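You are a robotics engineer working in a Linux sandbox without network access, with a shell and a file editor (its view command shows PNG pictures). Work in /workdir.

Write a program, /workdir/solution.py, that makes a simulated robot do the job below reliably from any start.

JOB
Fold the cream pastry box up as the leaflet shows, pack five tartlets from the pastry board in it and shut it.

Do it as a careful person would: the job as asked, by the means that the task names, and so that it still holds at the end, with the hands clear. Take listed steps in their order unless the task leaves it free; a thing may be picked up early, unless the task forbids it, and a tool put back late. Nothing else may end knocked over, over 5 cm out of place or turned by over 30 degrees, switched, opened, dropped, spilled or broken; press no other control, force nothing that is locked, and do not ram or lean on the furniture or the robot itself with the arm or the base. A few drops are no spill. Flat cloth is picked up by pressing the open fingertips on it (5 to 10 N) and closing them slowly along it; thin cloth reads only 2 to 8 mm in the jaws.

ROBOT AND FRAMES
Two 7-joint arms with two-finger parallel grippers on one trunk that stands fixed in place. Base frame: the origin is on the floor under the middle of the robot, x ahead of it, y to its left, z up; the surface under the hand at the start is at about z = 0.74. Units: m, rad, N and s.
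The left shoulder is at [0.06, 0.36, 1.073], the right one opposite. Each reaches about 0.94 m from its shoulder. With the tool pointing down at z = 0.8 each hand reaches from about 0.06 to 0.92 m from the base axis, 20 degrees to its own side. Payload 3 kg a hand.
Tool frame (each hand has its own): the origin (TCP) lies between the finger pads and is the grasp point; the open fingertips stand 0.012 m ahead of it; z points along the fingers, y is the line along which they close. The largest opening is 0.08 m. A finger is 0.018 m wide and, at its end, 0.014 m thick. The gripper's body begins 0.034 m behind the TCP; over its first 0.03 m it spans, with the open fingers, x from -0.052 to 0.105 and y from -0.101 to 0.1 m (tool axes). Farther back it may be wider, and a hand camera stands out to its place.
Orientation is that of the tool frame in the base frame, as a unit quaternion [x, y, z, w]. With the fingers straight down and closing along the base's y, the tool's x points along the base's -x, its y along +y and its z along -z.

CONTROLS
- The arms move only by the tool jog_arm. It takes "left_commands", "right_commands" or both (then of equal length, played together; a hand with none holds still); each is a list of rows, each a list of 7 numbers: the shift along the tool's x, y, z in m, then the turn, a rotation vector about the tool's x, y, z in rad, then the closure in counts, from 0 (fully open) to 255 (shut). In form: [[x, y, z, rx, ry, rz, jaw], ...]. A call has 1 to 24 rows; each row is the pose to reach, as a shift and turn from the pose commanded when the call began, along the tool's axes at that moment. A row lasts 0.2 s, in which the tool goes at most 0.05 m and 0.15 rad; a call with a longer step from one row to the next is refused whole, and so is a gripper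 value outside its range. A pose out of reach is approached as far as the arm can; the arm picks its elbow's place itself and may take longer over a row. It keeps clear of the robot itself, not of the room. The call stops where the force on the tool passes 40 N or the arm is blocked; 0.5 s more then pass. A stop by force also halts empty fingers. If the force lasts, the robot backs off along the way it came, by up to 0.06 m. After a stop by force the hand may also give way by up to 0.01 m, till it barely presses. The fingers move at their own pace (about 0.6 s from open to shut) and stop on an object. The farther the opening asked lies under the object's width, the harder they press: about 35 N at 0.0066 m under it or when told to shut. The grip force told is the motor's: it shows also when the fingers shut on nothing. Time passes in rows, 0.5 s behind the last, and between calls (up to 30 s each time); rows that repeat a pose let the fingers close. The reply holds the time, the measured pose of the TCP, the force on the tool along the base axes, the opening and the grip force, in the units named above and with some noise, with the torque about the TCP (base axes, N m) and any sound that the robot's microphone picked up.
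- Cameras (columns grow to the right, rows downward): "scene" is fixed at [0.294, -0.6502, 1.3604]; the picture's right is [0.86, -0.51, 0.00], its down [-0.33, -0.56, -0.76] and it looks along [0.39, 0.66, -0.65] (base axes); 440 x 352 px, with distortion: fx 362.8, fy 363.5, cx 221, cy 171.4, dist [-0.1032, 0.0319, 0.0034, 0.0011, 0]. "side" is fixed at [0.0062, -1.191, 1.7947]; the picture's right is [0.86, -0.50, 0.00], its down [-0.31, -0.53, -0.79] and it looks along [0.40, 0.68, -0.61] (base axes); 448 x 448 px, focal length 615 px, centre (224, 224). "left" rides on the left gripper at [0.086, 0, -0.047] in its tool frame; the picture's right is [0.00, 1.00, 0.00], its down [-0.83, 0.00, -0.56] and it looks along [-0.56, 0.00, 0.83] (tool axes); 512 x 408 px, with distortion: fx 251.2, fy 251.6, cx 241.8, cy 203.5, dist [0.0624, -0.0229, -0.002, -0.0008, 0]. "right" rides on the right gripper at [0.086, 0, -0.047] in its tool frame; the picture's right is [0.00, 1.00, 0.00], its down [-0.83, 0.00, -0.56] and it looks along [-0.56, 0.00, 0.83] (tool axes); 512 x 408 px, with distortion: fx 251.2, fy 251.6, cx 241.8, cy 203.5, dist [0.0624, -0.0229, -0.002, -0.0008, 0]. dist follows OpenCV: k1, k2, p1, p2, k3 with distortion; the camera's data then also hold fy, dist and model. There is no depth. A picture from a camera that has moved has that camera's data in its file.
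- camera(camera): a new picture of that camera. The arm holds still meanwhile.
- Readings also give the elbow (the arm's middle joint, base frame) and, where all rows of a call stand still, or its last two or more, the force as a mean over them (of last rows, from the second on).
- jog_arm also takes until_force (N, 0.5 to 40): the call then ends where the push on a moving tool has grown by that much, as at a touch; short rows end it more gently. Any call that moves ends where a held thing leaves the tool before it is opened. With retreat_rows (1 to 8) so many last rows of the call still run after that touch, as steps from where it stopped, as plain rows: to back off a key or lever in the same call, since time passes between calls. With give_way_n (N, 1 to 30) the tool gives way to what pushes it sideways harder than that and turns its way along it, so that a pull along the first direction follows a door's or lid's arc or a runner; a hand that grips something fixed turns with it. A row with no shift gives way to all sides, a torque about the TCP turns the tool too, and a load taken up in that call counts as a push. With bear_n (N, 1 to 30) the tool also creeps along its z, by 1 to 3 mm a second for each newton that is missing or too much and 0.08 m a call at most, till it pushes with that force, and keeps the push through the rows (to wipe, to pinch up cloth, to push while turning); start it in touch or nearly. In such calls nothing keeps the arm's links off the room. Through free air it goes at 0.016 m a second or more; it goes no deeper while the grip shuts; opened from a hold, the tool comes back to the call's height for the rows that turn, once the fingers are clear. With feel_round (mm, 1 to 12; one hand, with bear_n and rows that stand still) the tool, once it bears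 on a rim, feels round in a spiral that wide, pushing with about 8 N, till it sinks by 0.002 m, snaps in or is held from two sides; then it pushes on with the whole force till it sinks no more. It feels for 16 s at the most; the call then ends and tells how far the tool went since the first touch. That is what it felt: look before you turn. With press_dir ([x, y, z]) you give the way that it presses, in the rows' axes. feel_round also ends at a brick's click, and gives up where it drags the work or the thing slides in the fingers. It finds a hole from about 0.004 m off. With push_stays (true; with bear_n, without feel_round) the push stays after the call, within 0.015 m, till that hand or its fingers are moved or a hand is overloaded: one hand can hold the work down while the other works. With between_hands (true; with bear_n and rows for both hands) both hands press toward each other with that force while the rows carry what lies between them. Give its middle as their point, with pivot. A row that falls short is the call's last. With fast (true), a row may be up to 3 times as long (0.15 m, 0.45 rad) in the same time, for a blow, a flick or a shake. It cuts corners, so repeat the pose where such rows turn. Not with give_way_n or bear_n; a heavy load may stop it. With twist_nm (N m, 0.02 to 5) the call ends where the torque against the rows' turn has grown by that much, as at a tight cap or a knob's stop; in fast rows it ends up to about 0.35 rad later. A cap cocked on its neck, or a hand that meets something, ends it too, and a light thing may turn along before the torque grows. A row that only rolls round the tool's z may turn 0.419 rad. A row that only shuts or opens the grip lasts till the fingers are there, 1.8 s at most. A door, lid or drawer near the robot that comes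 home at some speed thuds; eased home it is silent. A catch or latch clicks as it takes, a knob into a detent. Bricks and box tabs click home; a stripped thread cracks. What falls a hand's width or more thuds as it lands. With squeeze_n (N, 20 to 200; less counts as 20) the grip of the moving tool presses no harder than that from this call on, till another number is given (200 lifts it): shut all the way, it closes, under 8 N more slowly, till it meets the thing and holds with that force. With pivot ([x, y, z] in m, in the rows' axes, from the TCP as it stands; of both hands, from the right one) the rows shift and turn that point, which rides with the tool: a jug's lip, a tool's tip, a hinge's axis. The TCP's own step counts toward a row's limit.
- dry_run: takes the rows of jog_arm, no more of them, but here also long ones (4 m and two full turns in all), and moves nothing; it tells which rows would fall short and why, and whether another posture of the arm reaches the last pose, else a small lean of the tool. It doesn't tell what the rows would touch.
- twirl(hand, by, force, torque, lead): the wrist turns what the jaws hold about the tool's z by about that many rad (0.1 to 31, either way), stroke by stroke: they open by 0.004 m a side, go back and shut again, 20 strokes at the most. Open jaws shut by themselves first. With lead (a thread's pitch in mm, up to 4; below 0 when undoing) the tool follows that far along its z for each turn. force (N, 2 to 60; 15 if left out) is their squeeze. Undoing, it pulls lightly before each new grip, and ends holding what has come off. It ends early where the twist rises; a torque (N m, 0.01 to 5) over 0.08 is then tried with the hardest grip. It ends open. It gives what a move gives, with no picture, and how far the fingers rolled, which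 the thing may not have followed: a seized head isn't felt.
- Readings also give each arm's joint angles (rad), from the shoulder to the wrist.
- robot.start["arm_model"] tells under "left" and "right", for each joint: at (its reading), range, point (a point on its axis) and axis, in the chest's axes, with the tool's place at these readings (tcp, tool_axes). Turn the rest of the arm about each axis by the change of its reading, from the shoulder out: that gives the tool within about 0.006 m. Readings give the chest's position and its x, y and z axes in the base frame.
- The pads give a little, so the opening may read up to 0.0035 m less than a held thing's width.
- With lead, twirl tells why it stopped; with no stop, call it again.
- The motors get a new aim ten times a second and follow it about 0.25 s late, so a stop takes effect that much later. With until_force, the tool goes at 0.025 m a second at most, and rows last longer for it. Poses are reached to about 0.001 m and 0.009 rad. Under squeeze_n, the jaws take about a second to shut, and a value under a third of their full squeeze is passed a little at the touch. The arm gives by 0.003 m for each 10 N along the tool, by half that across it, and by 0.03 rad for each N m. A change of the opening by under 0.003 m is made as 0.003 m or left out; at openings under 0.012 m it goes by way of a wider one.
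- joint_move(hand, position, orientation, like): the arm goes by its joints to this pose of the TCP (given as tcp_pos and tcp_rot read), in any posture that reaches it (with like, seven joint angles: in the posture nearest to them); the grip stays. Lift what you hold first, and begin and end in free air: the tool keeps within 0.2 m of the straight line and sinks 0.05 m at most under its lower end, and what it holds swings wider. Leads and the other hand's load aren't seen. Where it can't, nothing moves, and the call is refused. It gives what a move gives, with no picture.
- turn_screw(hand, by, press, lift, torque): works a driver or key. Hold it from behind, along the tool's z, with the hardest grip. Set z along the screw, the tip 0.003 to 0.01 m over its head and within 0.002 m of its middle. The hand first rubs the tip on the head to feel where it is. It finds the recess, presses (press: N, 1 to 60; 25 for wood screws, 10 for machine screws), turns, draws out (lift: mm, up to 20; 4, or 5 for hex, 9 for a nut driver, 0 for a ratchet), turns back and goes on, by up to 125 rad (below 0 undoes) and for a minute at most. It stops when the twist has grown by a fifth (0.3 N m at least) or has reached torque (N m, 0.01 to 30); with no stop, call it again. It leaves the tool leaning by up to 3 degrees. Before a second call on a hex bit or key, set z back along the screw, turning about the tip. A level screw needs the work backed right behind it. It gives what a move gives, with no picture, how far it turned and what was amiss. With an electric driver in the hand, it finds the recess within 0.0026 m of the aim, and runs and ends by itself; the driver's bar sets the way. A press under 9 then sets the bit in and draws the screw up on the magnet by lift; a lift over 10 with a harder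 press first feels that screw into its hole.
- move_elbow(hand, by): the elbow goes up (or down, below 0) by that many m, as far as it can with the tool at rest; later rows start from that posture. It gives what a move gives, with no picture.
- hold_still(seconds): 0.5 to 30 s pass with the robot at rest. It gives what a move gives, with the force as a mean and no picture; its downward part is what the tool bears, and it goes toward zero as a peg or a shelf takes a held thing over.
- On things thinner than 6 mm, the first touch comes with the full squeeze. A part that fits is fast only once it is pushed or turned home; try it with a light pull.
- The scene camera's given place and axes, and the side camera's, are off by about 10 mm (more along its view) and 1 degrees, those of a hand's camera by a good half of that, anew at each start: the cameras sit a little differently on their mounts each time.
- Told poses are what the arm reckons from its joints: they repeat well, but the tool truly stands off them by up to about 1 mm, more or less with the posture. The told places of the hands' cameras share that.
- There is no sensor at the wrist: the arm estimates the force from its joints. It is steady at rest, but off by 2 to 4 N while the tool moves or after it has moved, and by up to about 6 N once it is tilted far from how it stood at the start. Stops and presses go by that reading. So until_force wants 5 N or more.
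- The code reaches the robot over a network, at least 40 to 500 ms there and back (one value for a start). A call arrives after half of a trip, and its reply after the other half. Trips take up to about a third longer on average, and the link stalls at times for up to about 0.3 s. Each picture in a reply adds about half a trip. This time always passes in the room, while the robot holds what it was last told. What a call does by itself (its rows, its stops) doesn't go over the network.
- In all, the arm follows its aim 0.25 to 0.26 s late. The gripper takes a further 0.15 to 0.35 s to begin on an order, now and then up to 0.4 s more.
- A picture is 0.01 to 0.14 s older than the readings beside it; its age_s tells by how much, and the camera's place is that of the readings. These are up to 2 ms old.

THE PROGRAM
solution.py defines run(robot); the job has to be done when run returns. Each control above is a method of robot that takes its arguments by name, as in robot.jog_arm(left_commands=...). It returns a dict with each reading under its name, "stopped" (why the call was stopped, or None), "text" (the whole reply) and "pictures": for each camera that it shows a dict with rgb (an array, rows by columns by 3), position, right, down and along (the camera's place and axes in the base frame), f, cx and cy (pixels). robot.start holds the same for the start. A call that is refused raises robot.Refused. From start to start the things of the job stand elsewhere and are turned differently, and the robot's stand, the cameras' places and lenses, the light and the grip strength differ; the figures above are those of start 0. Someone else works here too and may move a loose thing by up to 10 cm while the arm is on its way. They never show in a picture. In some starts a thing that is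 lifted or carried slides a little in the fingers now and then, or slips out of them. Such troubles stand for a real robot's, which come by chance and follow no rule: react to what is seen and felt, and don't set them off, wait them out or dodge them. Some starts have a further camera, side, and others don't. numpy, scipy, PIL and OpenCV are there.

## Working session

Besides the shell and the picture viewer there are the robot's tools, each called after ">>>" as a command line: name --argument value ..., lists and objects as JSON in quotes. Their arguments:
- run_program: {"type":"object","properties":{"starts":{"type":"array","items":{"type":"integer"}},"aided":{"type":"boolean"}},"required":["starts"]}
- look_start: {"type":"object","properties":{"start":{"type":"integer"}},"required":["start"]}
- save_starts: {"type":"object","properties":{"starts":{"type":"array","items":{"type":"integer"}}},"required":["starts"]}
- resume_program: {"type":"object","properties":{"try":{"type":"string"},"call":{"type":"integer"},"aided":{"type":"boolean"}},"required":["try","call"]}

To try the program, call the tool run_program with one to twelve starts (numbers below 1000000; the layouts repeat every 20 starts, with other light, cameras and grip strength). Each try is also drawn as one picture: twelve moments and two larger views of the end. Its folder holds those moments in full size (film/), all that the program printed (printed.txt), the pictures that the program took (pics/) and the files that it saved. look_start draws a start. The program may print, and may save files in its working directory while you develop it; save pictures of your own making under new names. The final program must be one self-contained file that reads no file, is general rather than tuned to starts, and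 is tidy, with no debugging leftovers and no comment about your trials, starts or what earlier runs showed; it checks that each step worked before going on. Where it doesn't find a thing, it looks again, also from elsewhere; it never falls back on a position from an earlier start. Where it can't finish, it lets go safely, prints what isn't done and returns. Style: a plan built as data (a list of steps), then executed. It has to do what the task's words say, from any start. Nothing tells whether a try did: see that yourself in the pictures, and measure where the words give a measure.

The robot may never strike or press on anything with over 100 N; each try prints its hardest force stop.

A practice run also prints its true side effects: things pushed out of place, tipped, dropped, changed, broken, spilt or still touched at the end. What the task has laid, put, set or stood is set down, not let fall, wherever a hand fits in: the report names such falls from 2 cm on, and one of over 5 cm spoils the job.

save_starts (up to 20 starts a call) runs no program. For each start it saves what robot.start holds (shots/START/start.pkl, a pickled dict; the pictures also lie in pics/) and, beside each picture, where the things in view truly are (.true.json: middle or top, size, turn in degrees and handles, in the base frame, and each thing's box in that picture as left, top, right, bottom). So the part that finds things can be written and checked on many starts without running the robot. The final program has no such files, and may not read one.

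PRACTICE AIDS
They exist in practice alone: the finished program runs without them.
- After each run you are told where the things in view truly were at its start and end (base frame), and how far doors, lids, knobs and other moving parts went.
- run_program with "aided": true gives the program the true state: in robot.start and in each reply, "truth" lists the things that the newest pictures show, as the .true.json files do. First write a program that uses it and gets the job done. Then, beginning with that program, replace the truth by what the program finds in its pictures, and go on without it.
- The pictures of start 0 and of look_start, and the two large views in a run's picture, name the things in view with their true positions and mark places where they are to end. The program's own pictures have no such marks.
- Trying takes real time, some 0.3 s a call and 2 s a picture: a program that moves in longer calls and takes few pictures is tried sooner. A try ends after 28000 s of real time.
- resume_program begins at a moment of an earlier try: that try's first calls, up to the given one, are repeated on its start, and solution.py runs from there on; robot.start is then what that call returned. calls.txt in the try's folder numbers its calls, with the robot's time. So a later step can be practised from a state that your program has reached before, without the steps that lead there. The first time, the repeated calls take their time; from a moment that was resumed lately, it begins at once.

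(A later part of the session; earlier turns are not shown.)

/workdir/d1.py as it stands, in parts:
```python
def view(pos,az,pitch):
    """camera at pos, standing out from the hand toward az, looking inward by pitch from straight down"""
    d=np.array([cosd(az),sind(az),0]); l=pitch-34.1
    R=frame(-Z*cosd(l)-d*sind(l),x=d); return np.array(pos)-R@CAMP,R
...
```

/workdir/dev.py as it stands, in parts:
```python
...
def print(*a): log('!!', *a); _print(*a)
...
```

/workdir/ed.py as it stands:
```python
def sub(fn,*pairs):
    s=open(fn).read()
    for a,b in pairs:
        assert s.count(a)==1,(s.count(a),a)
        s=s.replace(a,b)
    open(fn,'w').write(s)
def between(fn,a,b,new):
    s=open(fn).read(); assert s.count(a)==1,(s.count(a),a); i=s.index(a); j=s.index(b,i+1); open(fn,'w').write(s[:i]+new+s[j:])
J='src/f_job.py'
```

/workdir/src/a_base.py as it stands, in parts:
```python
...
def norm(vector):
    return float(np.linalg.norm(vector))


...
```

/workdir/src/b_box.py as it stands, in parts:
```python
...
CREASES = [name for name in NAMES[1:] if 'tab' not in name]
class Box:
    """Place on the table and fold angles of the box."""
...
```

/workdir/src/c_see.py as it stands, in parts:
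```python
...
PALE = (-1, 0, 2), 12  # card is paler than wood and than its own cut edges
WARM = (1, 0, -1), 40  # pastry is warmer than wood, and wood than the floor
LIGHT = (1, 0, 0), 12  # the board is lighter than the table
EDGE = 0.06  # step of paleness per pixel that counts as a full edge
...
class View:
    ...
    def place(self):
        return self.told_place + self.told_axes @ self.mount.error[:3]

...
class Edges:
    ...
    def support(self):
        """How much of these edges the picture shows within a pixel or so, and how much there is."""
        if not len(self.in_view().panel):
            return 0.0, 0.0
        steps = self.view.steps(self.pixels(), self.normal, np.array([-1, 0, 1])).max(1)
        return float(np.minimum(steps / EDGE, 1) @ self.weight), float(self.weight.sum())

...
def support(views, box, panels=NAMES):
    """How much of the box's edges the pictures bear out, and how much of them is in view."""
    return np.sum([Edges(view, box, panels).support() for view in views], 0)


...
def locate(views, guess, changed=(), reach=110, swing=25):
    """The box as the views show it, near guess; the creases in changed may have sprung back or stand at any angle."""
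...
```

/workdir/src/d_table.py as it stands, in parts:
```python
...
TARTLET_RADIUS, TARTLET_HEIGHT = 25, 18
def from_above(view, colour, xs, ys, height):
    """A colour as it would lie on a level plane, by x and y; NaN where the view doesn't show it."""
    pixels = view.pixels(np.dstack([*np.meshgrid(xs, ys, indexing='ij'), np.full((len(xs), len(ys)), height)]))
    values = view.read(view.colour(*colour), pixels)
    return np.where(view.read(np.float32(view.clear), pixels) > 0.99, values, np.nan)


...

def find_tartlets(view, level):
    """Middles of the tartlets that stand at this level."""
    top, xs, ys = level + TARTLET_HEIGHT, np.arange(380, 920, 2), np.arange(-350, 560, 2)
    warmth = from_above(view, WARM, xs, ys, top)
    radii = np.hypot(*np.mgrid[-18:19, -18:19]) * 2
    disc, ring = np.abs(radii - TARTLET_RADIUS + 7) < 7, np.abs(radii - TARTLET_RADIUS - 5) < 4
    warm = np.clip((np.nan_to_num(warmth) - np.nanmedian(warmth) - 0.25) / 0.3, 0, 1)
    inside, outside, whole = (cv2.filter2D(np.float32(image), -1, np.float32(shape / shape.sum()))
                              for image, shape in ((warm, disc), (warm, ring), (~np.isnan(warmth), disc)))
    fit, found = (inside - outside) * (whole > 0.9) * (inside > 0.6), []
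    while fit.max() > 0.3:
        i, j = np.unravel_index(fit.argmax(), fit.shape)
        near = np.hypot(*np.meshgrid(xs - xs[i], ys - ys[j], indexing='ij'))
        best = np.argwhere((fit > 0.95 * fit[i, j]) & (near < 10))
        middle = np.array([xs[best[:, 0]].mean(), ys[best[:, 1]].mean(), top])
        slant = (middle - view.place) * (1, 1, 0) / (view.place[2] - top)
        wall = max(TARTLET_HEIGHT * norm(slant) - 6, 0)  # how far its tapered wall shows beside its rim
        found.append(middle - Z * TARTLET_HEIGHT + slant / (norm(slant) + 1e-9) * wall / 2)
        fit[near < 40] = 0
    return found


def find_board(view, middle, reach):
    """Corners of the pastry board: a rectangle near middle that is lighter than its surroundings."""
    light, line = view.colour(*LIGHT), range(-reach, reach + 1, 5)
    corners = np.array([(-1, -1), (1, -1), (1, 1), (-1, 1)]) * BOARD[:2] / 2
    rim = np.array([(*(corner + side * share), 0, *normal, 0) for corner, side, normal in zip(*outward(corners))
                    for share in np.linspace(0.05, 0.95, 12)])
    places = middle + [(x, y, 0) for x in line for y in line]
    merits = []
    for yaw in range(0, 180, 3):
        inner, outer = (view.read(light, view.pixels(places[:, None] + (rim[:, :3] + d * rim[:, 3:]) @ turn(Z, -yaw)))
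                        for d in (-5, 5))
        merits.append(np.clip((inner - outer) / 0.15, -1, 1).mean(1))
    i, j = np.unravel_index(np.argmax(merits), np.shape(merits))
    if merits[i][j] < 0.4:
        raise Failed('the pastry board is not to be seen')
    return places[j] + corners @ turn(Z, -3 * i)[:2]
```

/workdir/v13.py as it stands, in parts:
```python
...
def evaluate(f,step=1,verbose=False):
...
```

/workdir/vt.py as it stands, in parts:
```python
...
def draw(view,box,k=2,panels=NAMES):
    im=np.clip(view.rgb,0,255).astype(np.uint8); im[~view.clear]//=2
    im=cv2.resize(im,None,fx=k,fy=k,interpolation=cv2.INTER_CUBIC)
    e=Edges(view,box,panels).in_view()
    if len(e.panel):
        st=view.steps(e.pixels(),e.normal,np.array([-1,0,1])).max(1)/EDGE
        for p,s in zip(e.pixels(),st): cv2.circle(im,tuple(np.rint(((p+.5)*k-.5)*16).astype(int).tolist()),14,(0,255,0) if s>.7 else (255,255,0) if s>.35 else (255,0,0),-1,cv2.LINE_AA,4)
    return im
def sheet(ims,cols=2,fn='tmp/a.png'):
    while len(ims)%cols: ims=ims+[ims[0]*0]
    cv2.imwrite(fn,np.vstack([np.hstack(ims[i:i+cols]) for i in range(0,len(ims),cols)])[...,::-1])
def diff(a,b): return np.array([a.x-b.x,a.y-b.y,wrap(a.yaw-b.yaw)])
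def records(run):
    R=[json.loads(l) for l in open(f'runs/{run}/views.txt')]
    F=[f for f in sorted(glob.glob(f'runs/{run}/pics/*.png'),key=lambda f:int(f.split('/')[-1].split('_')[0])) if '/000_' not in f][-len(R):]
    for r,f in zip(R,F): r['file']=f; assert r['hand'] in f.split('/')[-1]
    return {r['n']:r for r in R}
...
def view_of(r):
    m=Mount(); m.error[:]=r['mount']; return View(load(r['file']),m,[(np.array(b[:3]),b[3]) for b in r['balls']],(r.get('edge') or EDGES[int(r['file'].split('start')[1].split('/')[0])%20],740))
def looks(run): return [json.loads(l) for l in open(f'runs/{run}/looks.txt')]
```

```bash
cd /workdir && python3 - <<'E'
from ed import *
between('src/d_table.py','def find_tartlets(view, level):','def find_board(','''def pastry_from_above(view, xs, ys, height):
    """From 0 to 1, how much the colour on a level plane is that of pastry: golden, and not in deep shadow."""
    golden, light = (from_above(view, colour, xs, ys, height) for colour in (GOLDEN, LIGHT))
    lit = cv2.dilate(np.nan_to_num(light - np.nanmedian(light), nan=-1), np.ones((7, 7)))
    return np.clip((golden - np.nanmedian(golden) - 0.25) / 0.5, 0, 1) * np.clip((lit + 0.5) / 0.3, 0, 1)


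def find_tartlets(view, level):
    """Feet of the tartlets that stand at this level. The far part of a rim counts most: no wall shows there."""
    top, xs, ys = level + TARTLET_HEIGHT, np.arange(380, 920, 1.5), np.arange(-350, 560, 1.5)
    pastry, places = pastry_from_above(view, xs, ys, top), np.dstack(np.meshgrid(xs, ys, indexing='ij'))

    def mean(image, weights, sizes):
        return cv2.filter2D(np.float32(np.nan_to_num(image)), -1, np.float32(weights / sizes.sum()))

    x, y = np.mgrid[-24:25, -24:25] * 1.5
    radii = np.hypot(x, y) + 1e-6
    disc = radii < TARTLET_RADIUS
    inner, outer = (np.clip(1 - np.abs(radii - TARTLET_RADIUS - d) / 4, 0, 1) / radii for d in (-4, 4))
    away = (places - view.place[:2]) / (view.place[2] - top)
    slant = np.linalg.norm(away, axis=-1)
    even, along_x, along_y = (mean(pastry, (inner - outer) * part, inner) for part in (1, x / radii, y / radii))
    fit = even + (away[..., 0] * along_x + away[..., 1] * along_y) / np.maximum(slant, 0.77)
    fit *= (mean(~np.isnan(pastry), disc, disc) > 0.9) & (mean(pastry, disc, disc) > 0.5) & (slant < 1.8)
    found = []
    while fit.max() > 0.33:
        near = np.linalg.norm(places - places[np.unravel_index(fit.argmax(), fit.shape)], axis=-1)
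        found.append(np.array([*places[(fit > 0.9 * fit.max()) & (near < 10)].mean(0), level]))
        fit[near < 42] = 0
    return found


''')
sub('src/c_see.py',("WARM = (1, 0, -1), 40  # pastry is warmer than wood, and wood than the floor\n","WARM = (1, 0, -1), 40  # wood is warmer than the floor\nGOLDEN = (0.3, 0.7, -1), 8  # pastry is more golden than wood or card\n"))
E
python3 -c "
from v13 import *
t=time.time(); evaluate(find_tartlets,1); print((time.time()-t)/len(D))
"
sed -n '/^== 13/,/^-- 13/p' runs/058_start49/log.txt | cut -c1-190 | head -60
```

```text
  high n=320 mean [-0.45  0.81] sd [1.75 1.81] max [8.88 7.23] score [752. 752. 752.]
  mid n=147 mean [-0.7  -0.03] sd [1.1  0.77] max [2.96 2.59] score [752. 752. 752.]
  box n=107 mean [0.63 0.09] sd [0.57 0.91] max [2.22 3.97] score [752. 752. 752.]
  low n=42 mean [ 0.21 -0.15] sd [1.09 0.54] max [2.48 1.26] score [752. 752. 752.]
  miss 0 []
  false 10 [('start26', 315, 'high', [600.5, -121.5, 752.0]), ('start26', 329, 'high', [599.0, -120.96, 752.0]), ('start26', 343, 'high', [600.36, -120.09, 752.0]), ('start44', 317, 'mid', [621.0, 52.17, 752.0]), ('start44', 334, 'mid', [597.65, -111.5, 752.0]), ('start59', 304, 'low', [779.17, 260.0, 752.0])]
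0.10443553721651118
== 13 raise the front wall and roll the inner wall over (after call 169)
#170 347s fold_front:8 r |
#171 351s fold_front:9 r g2.8/25.9 |
#172 353s raise_front:5 l r g2.8/26.1 |(586 -171 181 t16) FS=74
#173 355s raise_front:7 l F[ 0 -6 -3] |(586 -172 181 t16)
#174 358s raise_front:9 l e[-0.3 -2.  -0.3] F[ 0 -8  0] r e[ 0.3  2.1 -0.1] F[-1  7 -1] g2.8/26.2 |(587 -175 182) FW=14 WT=11 IW=10
#175 361s raise_front:11 l F[-2 -5 -2] |(587 -172 181) FW=80 WT=7 IW=6
#176 364s raise_front:13 still |
#177 368s raise_front:14 l |(587 -171 181) FW=43 WT=1 IW=1
#178 369s fold_front:15 l r g2.8/26.1 |(588 -110 181)
  look d=(-0.1 -1.0 -0.3) s=0.82/266 FW=45/43
#180 374s roll_inner_wall:8 l |(588 -111 181)
#181 376s roll_inner_wall:9 l | FW=65
#182 378s roll_inner_wall:10 l F[ 1 -5 -2] r g2.8/26.4 |(589 -110 181) FS=90 FW=72
#183 380s roll_inner_wall:13 l F[ 0 -4 -2] |(588 -111 181) FW=85 WT=4
#184 381s roll_inner_wall:13 l F[ 1 -5 -1] |(588 -112 182) FW=91 WT=8 IW=6
#185 382s roll_inner_wall:13 l e[-0.2 -0.6  1.6] F[ 4 -6  3] |(588 -114 182) NFE=93 FFE=99 WT=18 IW=13
#186 384s roll_inner_wall:13 l e[-0.2  0.6  2.2] F[-1 -4  5] |(587 -114 182) NFE=97 FFE=102 WT=39
#187 385s roll_inner_wall:13 l e[-0.8  1.   2.6] F[ 1 -1  6] |(587 -112 182) NS=83 NFE=102 WT=62
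#188 386s roll_inner_wall:16 l e[-1.7  0.5  3.7] F[ 2 -5  6] |(588 -113 182) NS=89 FFE=100 WT=83
#189 388s roll_inner_wall:16 l e[-2.   0.8  5.3] F[ 0 -5 11] | NS=91 IW=23
#190 389s roll_inner_wall:16 l e[-1.3  1.4  3. ] F[0 0 5] g38.4/1.1 |(588 -112 182) NFE=93 FFE=93 WT=96 IW=29
#191 391s roll_inner_wall:16 l e[-0.9  1.3  2.9] g29.6/4.2 |(588 -110 181) IW=43
#192 392s roll_inner_wall:19 l e[-1.1  1.4  3.4] F[1 1 4] g26.4/2.6 |(589 -110 181) NFE=91 FFE=91 WT=98 IW=55
#193 394s roll_inner_wall:19 l e[-0.8  2.   4.2] F[ 2 -1  7] g25.0/3.6 | IW=59
#194 395s roll_inner_wall:19 l e[-0.9  2.7  4.2] F[3 1 7] g23.2/15.8 |(589 -110 180) FW=89 WT=96 IW=64
#195 397s roll_inner_wall:19 l e[-1.1  2.1  3.5] F[2 1 5] g19.6/22.0 |(589 -109 180) NS=89 WT=84 IW=81
#196 398s roll_inner_wall:19 l e[-0.9  2.6  2.4] g17.8/18.9 |(588 -109 180) WT=80 IW=87
#197 399s roll_inner_wall:19 l e[-0.9  2.9  2.4] g17.6/17.4 |
#198 400s roll_inner_wall:19 l e[-0.9  2.8  2.4] g17.2/17.4 | IW=89
#199 402s roll_inner_wall:19 l e[-1.2  1.1  3.7] F[0 0 6] g12.2/15.6 |(589 -109 180) WT=70 IW=105
#200 403s roll_inner_wall:19 l e[-1.3  1.4  4.6] F[ 3 -3  9] g12.4/8.5 |(589 -110 180)
#201 405s roll_inner_wall:19 l e[-1.3  1.8  5.1] |(588 -110 181)
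#202 407s roll_inner_wall:19 l |(588 -111 181)
#203 408s roll_inner_wall:20 l |
#204 411s fold_front:21 r |
#205 414s carry_out:14 l r |
  look d=(0.6 0.1 -0.1) s=0.80/657 NS=88/88 FS=89/90 NFE=84/90 FW=66/90 WT=95/70 IW=52/105
!! raise the front wall and roll the inner wall over: the front wall rests at 66 degrees, the wall top + inner wall rests at 147 degrees
#208 419s carry_out:7 l r |
  look d=(0.6 -0.3 0.0) s=0.84/578 NS=88/88 FS=89/90 NFE=81/90 FW=74/90 WT=93/70 IW=52/105
#211 424s fold_front:8 r |
#212 427s fold_front:9 r g2.8/26.2 |(587 -111 181) NFE=87 FW=56 WT=53 IW=60
#213 429s raise_front:5 l r g2.8/25.7 |(585 -110 181 t16) FS=73 FW=50 WT=50 IW=56
#214 431s raise_front:7 l F[ 2 -5 -2] |
#215 434s raise_front:9 l F[ 3 -3  0] r g2.8/26.0 |(586 -111 181)
#216 436s raise_front:11 l |(586 -110 181)
#217 440s raise_front:13 still |(586 -111 181)
#218 443s raise_front:14 l |
#219 445s fold_front:15 l r g2.8/26.3 |(586 -110 181)
  look d=(2.5 -0.6 0.0) s=0.52/122 NS=79/88 FS=80/74 FW=99/50 WT=93/50
#221 449s roll_inner_wall:8 l |
#222 452s roll_inner_wall:9 l |(587 -110 181)
#223 454s roll_inner_wall:10 l r g2.8/26.0 | NS=79 FS=90
#224 455s roll_inner_wall:13 l F[ 3 -4 -1] |
#225 457s roll_inner_wall:13 l |
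#226 458s roll_inner_wall:13 l |
#227 459s roll_inner_wall:13 l |
#228 460s roll_inner_wall:13 l |
#229 462s roll_inner_wall:16 l e[-0.7  0.1  4.4] F[ 3 -7 10] g39.6/2.6 |(588 -110 181) NS=90 NFE=96 FW=54 WT=61 IW=59
```

```bash
cd /workdir && for s in 058_start55 058_start68 058_start42 058_start72 058_start46; do echo $s; sed -n '/^== 13/,/^-- 14/p' runs/$s/log.txt | grep -E "inner_wall:(19|20)|look|tabs" | tail -n +2 | sed -e 's/roll_inner_wall/r/' | cut -c1-135 | tail -n +4; done; grep -h "table " runs/058_start*/log.txt | awk '{print $2}' | uniq | tr '\n' ' '
```

```text
058_start55
#209 428s r:19 l e[-0.7 -0.1  4.1] g24.9/2.0 |(601 -111 179) FW=89 WT=89 IW=70 stopped in row 3 (left hand): the held thing left the to
#210 429s r:19 l e[-0.1  0.2  1.8] g24.3/1.5 |(600 -111 179) WT=92
#211 431s r:19 l e[-0.5  0.   2. ] F[-1  4  2] g20.7/7.6 |(601 -111 179) WT=84 IW=82
#212 432s r:19 l g15.0/13.3 | NS=88 WT=72 IW=99
#213 434s r:19 l g9.3/22.8 |(601 -112 179) WT=70 IW=110
#214 435s r:19 l g9.3/33.9 |
#215 436s r:19 l g9.3/33.8 |
#216 438s r:19 l g9.3/7.3 |
#217 440s r:19 l g9.3/14.4 | WT=76 IW=104
#218 441s r:19 l | IW=102
#219 442s r:19 l |
#220 444s r:20 l |
  look d=(-0.5 0.1 0.2) s=0.92/582 NS=87/89 FS=89/90 FW=90/90 WT=72/77 IW=105/102
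== 14 press the tabs into their slots (after call 224)
#225 454s press_tabs:5 l |
#226 456s press_tabs:6 l e[-0.2  1.2  9.7] F[ 5  0 17] | FW=91 WT=83 IW=96 heard: click, click
#227 458s press_tabs:7 l |
  look d=(-0.8 0.3 0.1) s=0.85/596 NS=87/89 FS=88/89 NFE=85/90 FW=86/89 WT=99/84 IW=90/95
058_start68
#214 411s r:19 l e[-1.1  1.7  4. ] F[ 1 -1  9] g17.6/16.8 | NS=88 WT=78 IW=90 stops so far: 1, the hardest at 40 N
#215 413s r:19 l e[-0.6  1.1  2.6] F[ 2 -1  7] g9.4/22.5 |(537 -113 182) WT=75 IW=105 stops so far: 1, the hardest at 40 N
#216 414s r:19 l e[-0.5  1.5  2.6] F[ 1 -1  8] g9.4/35.0 | stops so far: 1, the hardest at 40 N
#217 416s r:19 l e[-0.5  1.4  2.6] F[ 1 -1  7] g9.4/35.2 | stops so far: 1, the hardest at 40 N
#218 417s r:19 l e[-0.5  1.3  3.3] F[ 1 -1  9] g9.4/7.9 | WT=77 IW=103 stops so far: 1, the hardest at 40 N
#219 418s r:19 l g9.4/13.8 |(538 -112 182) WT=80 IW=101 stops so far: 1, the hardest at 40 N
#220 419s r:19 l |(538 -111 181) stops so far: 1, the hardest at 40 N
#221 420s r:19 l |(537 -112 182) stops so far: 1, the hardest at 40 N
#222 422s r:20 l | stops so far: 1, the hardest at 40 N
  look d=(-0.1 -0.5 0.6) s=0.88/624 NS=87/89 FS=88/90 FW=90/90 WT=99/80 IW=90/100
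== 14 press the tabs into their slots (after call 226)
#227 432s press_tabs:5 l | stops so far: 1, the hardest at 40 N
#228 434s press_tabs:6 l e[-0.3  1.3  9. ] F[ 4 -4 20] | WT=85 IW=94 heard: click, click stops so far: 1, the hardest at 40 N
#229 436s press_tabs:7 l | stops so far: 1, the hardest at 40 N
  look d=(0.0 -0.4 0.6) s=0.88/620 NS=88/89 FS=88/89 FFE=103/90 FW=88/89 WT=99/86 IW=90/93
058_start42
#211 437s r:19 l e[-1.6  2.2  4.8] F[0 0 8] g18.2/20.4 | WT=80 IW=86 stops so far: 1, the hardest at 40 N
#212 439s r:19 l e[-1.2  0.6  3.8] F[-1 -2  7] g10.2/14.9 |(544 -111 184) WT=70 IW=108 stops so far: 1, the hardest at 40 N
#213 440s r:19 l e[-1.3  0.6  3.6] F[-2  0  5] g9.2/33.1 | WT=72 stops so far: 1, the hardest at 40 N
#214 442s r:19 l e[-1.3  0.8  3.8] F[-1  0  6] g9.2/32.9 |(543 -111 183) stops so far: 1, the hardest at 40 N
#215 443s r:19 l e[-1.5  0.7  3.8] F[-1 -2  7] g9.6/8.1 |(544 -111 183) WT=78 IW=103 stops so far: 1, the hardest at 40 N
#216 445s r:19 l g9.2/15.8 |(544 -110 183) WT=80 IW=100 stops so far: 1, the hardest at 40 N
#217 446s r:19 l | stops so far: 1, the hardest at 40 N
#218 448s r:19 l | stops so far: 1, the hardest at 40 N
#219 449s r:20 l | stops so far: 1, the hardest at 40 N
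  look d=(0.3 0.1 -0.1) s=0.92/553 NS=89/89 FS=89/90 FW=89/90 WT=72/80 IW=105/99
== 14 press the tabs into their slots (after call 223)
#224 460s press_tabs:5 l | stops so far: 1, the hardest at 40 N
#225 462s press_tabs:6 l e[-0.3  1.3  9.2] F[ 2 -3 18] | FW=91 WT=86 IW=93 heard: click, click stops so far: 1, the hardest at 40 N
#226 464s press_tabs:7 l | stops so far: 1, the hardest at 40 N
  look d=(0.5 0.7 -0.0) s=0.88/571 NS=86/89 FS=89/90 FW=88/89 WT=99/86 IW=91/93
058_start72
#245 449s r:19 l e[-1.7  2.1  5.6] F[ 3 -2 11] g21.8/16.3 | FW=89 WT=94 IW=66
#246 450s r:19 l e[-1.8  1.9  5. ] F[0 0 7] g16.6/25.6 | WT=78 IW=90
#247 451s r:19 l e[-1.7  0.2  3.8] F[ 1 -2  6] g9.3/27.3 | WT=73 IW=107
#248 452s r:19 l e[-1.7  0.8  3.8] F[-1 -1  6] g9.1/44.1 |
#249 453s r:19 l e[-1.5  0.8  3.8] F[ 1 -2  6] g9.1/44.1 |
#250 455s r:19 l e[-1.4  0.8  4.2] F[ 0 -2  7] g9.4/9.7 |(604 -119 181) WT=78 IW=102
#251 456s r:19 l g9.4/17.5 |(604 -118 181) WT=80 IW=100 heard: click, click
#252 457s r:19 l |(604 -117 181)
#253 459s r:19 l |(605 -117 181)
#254 460s r:20 l |
  look d=(0.8 0.9 0.9) s=0.91/534 NS=87/89 FS=90/90 FW=88/90 WT=75/80 IW=103/99
== 14 press the tabs into their slots (after call 258)
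#259 470s press_tabs:5 l |
#260 472s press_tabs:6 l e[-0.4  2.3  7.8] F[ 4 -2 14] |(605 -117 181) FW=90 WT=82 IW=97
#261 474s press_tabs:7 l |
  look d=(1.1 0.7 0.9) s=0.89/526 NS=91/89 FS=88/90 FW=88/89 WT=75/82 IW=102/96
058_start46
#230 434s r:19 l e[-0.7  1.1  5.3] F[ 0 -2  9] g24.4/4.4 |(591 -111 178) IW=60
#231 436s r:19 l e[-0.4  1.6  5.2] F[-1 -1 10] g22.1/13.9 | FW=89 WT=93 IW=68
#232 438s r:19 l e[-0.7  1.5  4.7] F[1 0 9] g17.6/21.3 | NS=88 WT=79 IW=87
#233 438s r:19 l e[-0.5  0.5  3.8] F[ 1 -3  8] g10.1/17.1 | WT=69 IW=109
#234 440s r:19 l e[-0.5  0.3  3.5] F[ 0 -2  7] g9.2/33.8 |
#235 441s r:19 l e[-0.5  0.3  3.5] F[-1 -1  7] g9.2/34.0 |
#236 442s r:19 l e[-0.5  0.3  3.7] F[ 0 -2  8] g9.5/8.3 | WT=79 IW=102
#237 444s r:19 l g9.5/15.3 | WT=80 heard: click, click
#238 445s r:19 l |(591 -110 177) IW=99
#239 446s r:19 l |(591 -110 178)
#240 447s r:20 l |(591 -110 177)
  look d=(-0.1 0.5 0.2) s=0.87/616 NS=87/89 FS=90/90 FW=92/90 WT=99/80 IW=91/99
== 14 press the tabs into their slots (after call 244)
#245 457s press_tabs:5 l |(591 -110 177)
#246 459s press_tabs:6 l e[-0.1  1.4  9. ] F[ 3 -5 16] |(591 -111 177) FW=90 WT=85 IW=94
#247 461s press_tabs:7 l |(591 -111 178)
  look d=(0.3 -0.2 0.3) s=0.86/617 NS=88/89 FS=89/90 FW=91/89 WT=99/86 IW=90/93
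740.0 1 740.1 20 740.0 1 740.4 20 740.0 1 740.5 740.0 1 740.2 20 740.0 1 740.2 20 740.0 1 740.7 20 740.0 1 740.5 20 740.0 1 741.4 20 
```

```bash
cd /workdir && for s in 68 56 42; do echo $s; grep -B3 -A1 "passed its limit" runs/058_start$s/log.txt | grep -v '^!!' | cut -c1-150; done; echo; grep -h "pin_for_side\|hold:4 l" runs/058_start{55,46,72,59,49}/log.txt | grep -A1 "hold:4 l e.* \(9\|1[0-9]\)\.[0-9]\]" | grep -B1 pin_for | grep -v '^--' | cut -c1-100 | head -24; echo; sed -n '/^== 2 /,/^-- 2/p' runs/058_start56/log.txt | cut -c1-170
```

```text
68
  look d=(2.9 8.7 -0.4) s=0.83/281
#33 63s hold:3 r |
#34 64s hold:4 r e[ 0.1 -0.3  3.8] F[ 3  0 13] |
#35 66s drag:3 r e[24.8 16.6  4.1] |(510 -181 182) stops so far: 1, the hardest at 40 N stopped in row 9 (right hand): the force on the tool passed it
#36 68s let_go:2 still | stops so far: 1, the hardest at 40 N
56
  look d=(-0.6 -0.2 0.4) s=0.98/192
#84 138s crack:3 r |(538 -182 179)
#85 140s seat:4 r e[-4.3 -0.2  3.1] F[-9  0  2] |
#86 141s crack:5 r e[ -9.4  -0.3 -18.8] |(537 -182 179) stops so far: 1, the hardest at 40 N stopped in row 2 (left hand): the force on the tool passe
#87 143s let_go:2 still | stops so far: 1, the hardest at 40 N
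42
  look d=(0.6 0.0 -0.2) s=0.98/210
#58 104s raise_side:7 r |(539 -176 183)
#59 107s seat:4 r e[ 3.9 -0.2 -0.2] F[12  1  2] |
#60 108s raise_side:15 r e[ 31.4  -0.3 -35. ] |(543 -174 184) NS=4 stops so far: 1, the hardest at 40 N stopped in row 3 (left hand): the force on the
#61 110s let_go:2 still | stops so far: 1, the hardest at 40 N

#60 107s hold:4 l e[-0.7  0.3 12.1] F[ 5 -4 20] |
#61 108s pin_for_side:3 l e[-6.8  0.1 12.3] F[-8  0 16] |(587 -180 179)
#73 132s hold:4 l e[-0.5  0.8 12.2] F[ 5 -4 22] |
#74 133s pin_for_side:3 l e[ 1.   1.5 12.2] F[ 9 -2 21] |(589 -181 179)
#88 156s hold:4 l e[-0.8  0.1 12.4] F[ 5 -3 20] |
#89 158s pin_for_side:3 l e[ 1.1  1.4 12.2] F[ 8 -2 22] |(594 -180 179)
#91 150s hold:4 l e[-0.6  0.8 11.7] F[ 5 -6 22] |(586 -175 178)
#92 151s pin_for_side:3 l e[-5.5  0.4 11.7] F[-8 -2 18] |(584 -175 178)
#104 173s hold:4 l e[-0.7 -0.2 11.8] F[ 6 -8 24] |(582 -175 179)
#105 174s pin_for_side:3 l e[ 0.5  1.8 11.8] F[ 9 -7 21] |(587 -177 179)
#60 96s hold:4 l e[-0.8  0.2 10.1] F[ 7 -6 19] |(584 -185 181)
#61 98s pin_for_side:3 l e[-5.8  0.3 10.5] F[-5 -2 16] |(582 -185 181)
#73 120s hold:4 l e[-0.5  0.2 10.1] F[ 6 -6 20] |(581 -185 182)
#74 121s pin_for_side:3 l e[ 1.   1.6 10.2] F[ 9 -4 18] |(586 -187 182)
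#88 142s hold:4 l e[-0.1  0.2 10.2] F[ 5 -5 20] |(586 -184 181)
#89 143s pin_for_side:3 l e[ 0.9  1.7 10.1] F[ 9 -4 18] |(590 -186 181)
#103 164s hold:4 l e[-0.2  1.2 10.1] F[ 5 -6 17] |(591 -184 181)
#104 165s pin_for_side:3 l e[ 1.7  2.4 10.1] F[ 9 -3 18] |(595 -185 181)
#118 186s hold:4 l e[-0.7 -0.5 10.3] F[ 5 -6 20] |
#119 187s pin_for_side:3 l e[ 0.6  1.1 10.2] F[10 -4 20] |(601 -185 180)
#60 103s hold:4 l e[-1.   0.1 11.4] F[ 5 -4 20] |
#61 104s pin_for_side:3 l e[-5.6 -0.1 11.4] F[-7  0 17] |(580 -174 180)
#73 127s hold:4 l e[-0.5  0.4 11.3] F[ 7 -4 22] |
#74 128s pin_for_side:3 l e[ 0.9  2.2 11.5] F[ 8  0 21] |(583 -176 180)

== 2 lay the blank square (after call 12)
#13 20s over_blank:1 r |
  look d=(-2.4 -6.3 0.0) s=0.74/249
#15 24s swing:12 r e[ 0.4 -0.6 62.8] | right hand out of reach, approached as far as the arm can: row 7 (row 7: the arm can't take that pose from this posture; short by 0
!! lay the blank square: a pose is out of reach
#16 25s let_go:2 still |
#17 26s let_go:11 l r |
#18 28s let_go:11 l r |
#19 30s let_go:11 l r |
#20 32s over_blank:1 r |
  look d=(-1.7 -5.6 -0.5) s=0.79/267
#22 36s swing:12 r e[ 0.5  0.1 63.9] | right hand out of reach, approached as far as the arm can: row 7 (row 7: joint 4 at its end (1 is at the shoulder); short by 0.031 
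!! lay the blank square: a pose is out of reach
#23 37s let_go:2 still |
#24 38s let_go:11 l r |
#25 41s let_go:11 l r |
#26 43s let_go:11 l r |
#27 44s over_blank:1 r |
  look d=(-1.4 -6.2 -0.5) s=0.82/277
#29 48s swing:12 r |
#30 50s swing:13 r |
#31 53s swing:14 r |(582 -175 177)
#32 54s swing:15 r |
#33 56s over_blank:1 r |
  look d=(3.3 -6.0 -0.4) s=0.73/245
#35 59s hold:3 r |
#36 60s hold:4 r e[-0.9  0.   4.3] F[ 3  2 10] |
#37 63s drag:3 r e[-2.  -0.6  4.5] F[-4  0  8] |(547 -179 178)
#38 64s drag:4 r |
#39 66s over_blank:1 r |
  look d=(2.2 -5.5 -0.5) s=0.76/257
#41 68s hold:3 r |
#42 70s hold:4 r e[-0.9 -0.5  4.2] F[ 3  1 13] |
#43 71s drag:3 r e[-2.7 -0.1  4.2] F[-4  0  9] |(536 -181 179)
#44 72s drag:4 r |
#45 74s over_blank:1 r |
  look d=(-2.7 -5.8 -0.1) s=0.72/243
  now d=(-2.7 -5.8 -0.1) s=0.00/0
  table 740.2 edge 421.0 board 93 [0. 0. 0. 0. 0. 0.] [0. 0. 0. 0. 0. 0.]
-- 2 ok attempts=3 
```

```bash
cd /workdir && for s in 72 55; do echo $s; grep -m1 "table 740\.[1-9]" runs/058_start$s/log.txt | cut -c1-30; sed -n '/^== 6 /,/^-- 6/p' runs/058_start$s/log.txt | grep -E "seat|crack:[5-9]|look|!!|pin_for" | cut -c1-110; done; for s in 46 59 68 49 42; do echo $s;  sed -n '/^== 6 /,/^-- 6/p' runs/058_start$s/log.txt | grep -E "seat|crack:5" | head -n -1| cut -c1-110; done
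```

```text
72
#74 121s pin_for_side:3 l e[ 1.   1.6 10.2] F[ 9 -4 18] |(586 -187 182)
  look d=(-0.5 0.2 0.9) s=0.96/193 NS=31/38
#77 125s seat:4 r e[-4.7 -0.1  3.2] F[-14  -1   2] g80.0/0.6 |
#78 127s crack:5 r |(585 -187 181)
!! raise the far side: the pad slid off the edge
  look d=(-0.5 0.1 0.9) s=0.95/634 NS=32/38 FS=-0/0
#89 143s pin_for_side:3 l e[ 0.9  1.7 10.1] F[ 9 -4 18] |(590 -186 181)
  look d=(-0.7 0.2 0.7) s=0.96/191 NS=32/38
#92 148s seat:4 r e[-4.7 -0.2  3.1] F[-13   0   1] |
#93 150s crack:5 r |(590 -186 181)
!! raise the far side: the pad slid off the edge
  look d=(-0.6 -0.2 0.9) s=0.95/632 NS=32/38 FS=0/0
#104 165s pin_for_side:3 l e[ 1.7  2.4 10.1] F[ 9 -3 18] |(595 -185 181)
  look d=(-0.9 0.4 0.9) s=0.96/190 NS=32/38
#107 170s seat:4 r e[-4.3  0.9  2.2] F[-11   0   1] |(595 -185 180) FS=2
#108 171s crack:5 r |
!! raise the far side: the pad slid off the edge
  look d=(-0.7 -0.3 0.6) s=0.94/627 NS=32/38 FS=1/1
#119 187s pin_for_side:3 l e[ 0.6  1.1 10.2] F[10 -4 20] |(601 -185 180)
  look d=(-0.7 0.4 1.0) s=0.96/193 NS=32/38
#122 192s seat:4 r e[-4.5  0.3  3.1] F[-13   0   2] |
#123 194s crack:5 r e[-3.3  1.8  1.1] F[-11   0   0] |(599 -185 179) FS=27
#124 196s crack:9 still |
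#127 201s seat:4 r e[-2.6 -1.1  1.6] F[-7 -1  0] | FS=13
#128 202s seat:11 r e[-4.4 -1.5  2.4] F[-11  -1   1] |
  look d=(-0.5 -0.4 0.7) s=0.95/623 NS=32/38 FS=32/38
55
  table 740.2 edge 514.0 board
#74 133s pin_for_side:3 l e[ 1.   1.5 12.2] F[ 9 -2 21] |(589 -181 179)
  look d=(-0.7 -0.2 0.2) s=0.93/181
#77 138s seat:4 r e[-4.2  0.5  2.9] F[-13   0   3] |(589 -181 179)
#78 140s crack:5 r |(588 -181 179) FS=5
!! raise the far side: the pad slid off the edge
  look d=(-0.7 0.4 0.1) s=0.96/642 FS=5/5
#89 158s pin_for_side:3 l e[ 1.1  1.4 12.2] F[ 8 -2 22] |(594 -180 179)
  look d=(-0.4 0.4 0.2) s=0.94/181
#92 163s seat:4 r e[-4.2 -0.5  2.3] F[-12  -1   0] |(594 -180 179) FS=7
  look d=(-0.3 0.3 0.2) s=0.94/616 FS=39/40
46
#108 180s seat:4 r e[-3.9  1.7  2.1] F[-12  -1   2] |(586 -177 178)
#109 182s crack:5 r e[-4.3  2.1  1.5] F[-12   0   0] | FS=27
59
#77 134s seat:4 r e[-4.2  0.3  2.6] F[-16   0   2] |
#78 136s crack:5 r e[-3.2  1.2  2.1] F[-13   3   1] |(581 -176 179) FS=27
68
#92 158s seat:4 r e[-4.4 -0.1  2.6] F[-14  -3   2] | stops so far: 1, the hardest at 40 N
#93 160s crack:5 r e[-3.8  1.1  2.1] F[-15   0  -1] | FS=28 stops so far: 1, the hardest at 40 N
49
#73 125s seat:4 r e[-4.   1.2  2.4] F[-15   2  -1] |(587 -171 181)
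#74 127s crack:5 r e[-3.8  2.2  1.8] F[-14   3  -2] |(586 -171 181) FS=28
42
#87 157s seat:4 r e[-4.5  0.5  2.4] F[-15   0   1] | stops so far: 1, the hardest at 40 N
#88 158s seat:11 r e[-3.   0.9  2.4] F[-12   2   3] |(543 -177 183) stops so far: 1, the hardest at 40 N
#89 159s seat:11 r e[-4.   0.9  2.3] F[-12   2   3] | stops so far: 1, the hardest at 40 N
#90 161s crack:5 r e[-3.8  1.5  1.8] F[-12   2  -1] |(542 -178 183) FS=28 stops so far: 1, the hardest at 40 N
```

```bash
cd /workdir && for s in 68 55 46 59; do echo $s; sed -n '/^== 26 /,$p' runs/058_start$s/log.txt | grep -E "look|!!" | cut -c1-170; done; sed -n '/^== 26 /,$p' runs/058_start68/log.txt | sed -n '/^!!/,$p' | sed 's/stops so far.*//' | cut -c1-130 | grep -v " |\s*$"
```

```text
68
  look d=(-0.3 0.5 0.8) s=0.70/175 NFE=84/90 FFE=98/90 WT=100/86 BW=79/90 flap=46/52
  look d=(-1.5 1.3 0.8) s=0.81/339 NFE=84/90 FFE=101/90 NBE=84/89 FBE=84/89 WT=100/86 BW=92/87 lid=83/92 flap=52/87 NW=82/90
!! shut the lid: the lid rests at 83 degrees
  look d=(-2.1 1.6 0.4) s=0.73/364 FFE=100/90 NBE=84/89 FBE=75/89 WT=100/86 BW=109/87 lid=71/92 flap=52/87 NW=79/90
  look d=(-0.9 0.2 1.2) s=0.85/127 NS=95/90 NBE=84/89 FBE=75/89 WT=100/89 BW=97/87 lid=65/93 flap=55/86 NW=79/90 FW=93/88
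  look d=(-0.1 3.2 0.3) s=0.85/447 FBE=69/89 WT=103/89 BW=89/87 lid=90/93 flap=56/86 NW=80/90 FW=93/88
55
  look d=(-1.8 -0.0 -0.2) s=0.71/158 NFE=106/90 FFE=81/90 NBE=97/92 WT=91/84
  look d=(-1.1 0.6 -0.1) s=0.85/308 NFE=103/90 FFE=81/90 WT=94/84 BW=89/87 lid=86/92 flap=49/87 NW=81/90
46
  look d=(1.0 0.4 0.8) s=0.67/183 NFE=85/90 FFE=84/90 WT=98/86 flap=58/53 NW=84/90 FW=103/92
  look d=(-0.3 8.7 -0.0) s=0.77/395 FFE=79/90 FW=81/89 WT=101/86 BW=95/87 lid=85/93 flap=59/87 NW=78/89 FW=103/92
59
  look d=(0.8 -0.4 -0.0) s=0.74/174 FS=96/90 NFE=83/90 FFE=110/90 WT=81/86 IW=108/93 lid=65/61
  look d=(-0.9 -0.6 0.3) s=0.85/353 NFE=83/90 FFE=104/90 NBE=82/90 WT=82/86 IW=108/93 BW=87/87 lid=89/93 flap=48/87 NW=82/90
!! shut the lid: the lid rests at 83 degrees
  look d=(-2.1 1.6 0.4) s=0.73/364 FFE=100/90 NBE=84/89 FBE=75/89 WT=100/86 BW=109/87 lid=71/92 flap=52/87 NW=79/90
#412 795s bring_lid_over:14 l e[-0.6  1.3  4.5] F[ 2  0 15] |(580 -73 184) WT=89 IW=92 flap=86 
#416 808s bring_lid_over:20 l |(580 -72 184) 
  look d=(-0.9 0.2 1.2) s=0.85/127 NS=95/90 NBE=84/89 FBE=75/89 WT=100/89 BW=97/87 lid=65/93 flap=55/86 NW=79/90 FW=93/88
#431 834s tuck_flap:11 l r |(580 -71 184) 
  look d=(-0.1 3.2 0.3) s=0.85/447 FBE=69/89 WT=103/89 BW=89/87 lid=90/93 flap=56/86 NW=80/90 FW=93/88
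-- 26 ok attempts=2 BW=87 lid=93
END 867.0 {'NS': 90, 'FS': 89, 'NFE': 90, 'FFE': 90, 'NBE': 89, 'FBE': 89, 'FW': 88, 'WT': 89, 'IW': 92, 'BW': 87, 'lid': 93, 'fla
```

```bash
cd /workdir && cat > v18.py <<'E'
from vt import *
import sys
ims=[]
for run,k in (('058_start68',-4),('058_start55',-1)):
    R=records(run); L=looks(run); l=L[k]; vs=[view_of(R[n]) for n in l['views']]
    b=locate(vs,Box(**l['guess']),l['changed'],122,25); print(l['changed'],{n:round(b.folds[n]) for n in CREASES},support(vs,b),diff(b,Box(**l['true'])))
    ims+=[draw(v,b,3)[250:950,420:1120] for v in vs]
sheet(ims,2)
E
python3 v18.py
```

```text
['back wall', 'lid'] {'near side': 89, 'far side': 92, 'near front ear': 84, 'far front ear': 101, 'near back ear': 84, 'far back ear': 84, 'front wall': 87, 'wall top': 100, 'inner wall': 91, 'back wall': 92, 'lid': 83, 'flap': 52, 'near wing': 82, 'far wing': 93} [338.67 418.66] [ 1.62 -1.15  0.77]
['back wall', 'lid'] {'near side': 90, 'far side': 90, 'near front ear': 103, 'far front ear': 81, 'near back ear': 91, 'far back ear': 92, 'front wall': 87, 'wall top': 94, 'inner wall': 97, 'back wall': 89, 'lid': 86, 'flap': 49, 'near wing': 81, 'far wing': 91} [309.48 363.92] [ 1.16 -0.65 -0.07]
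```

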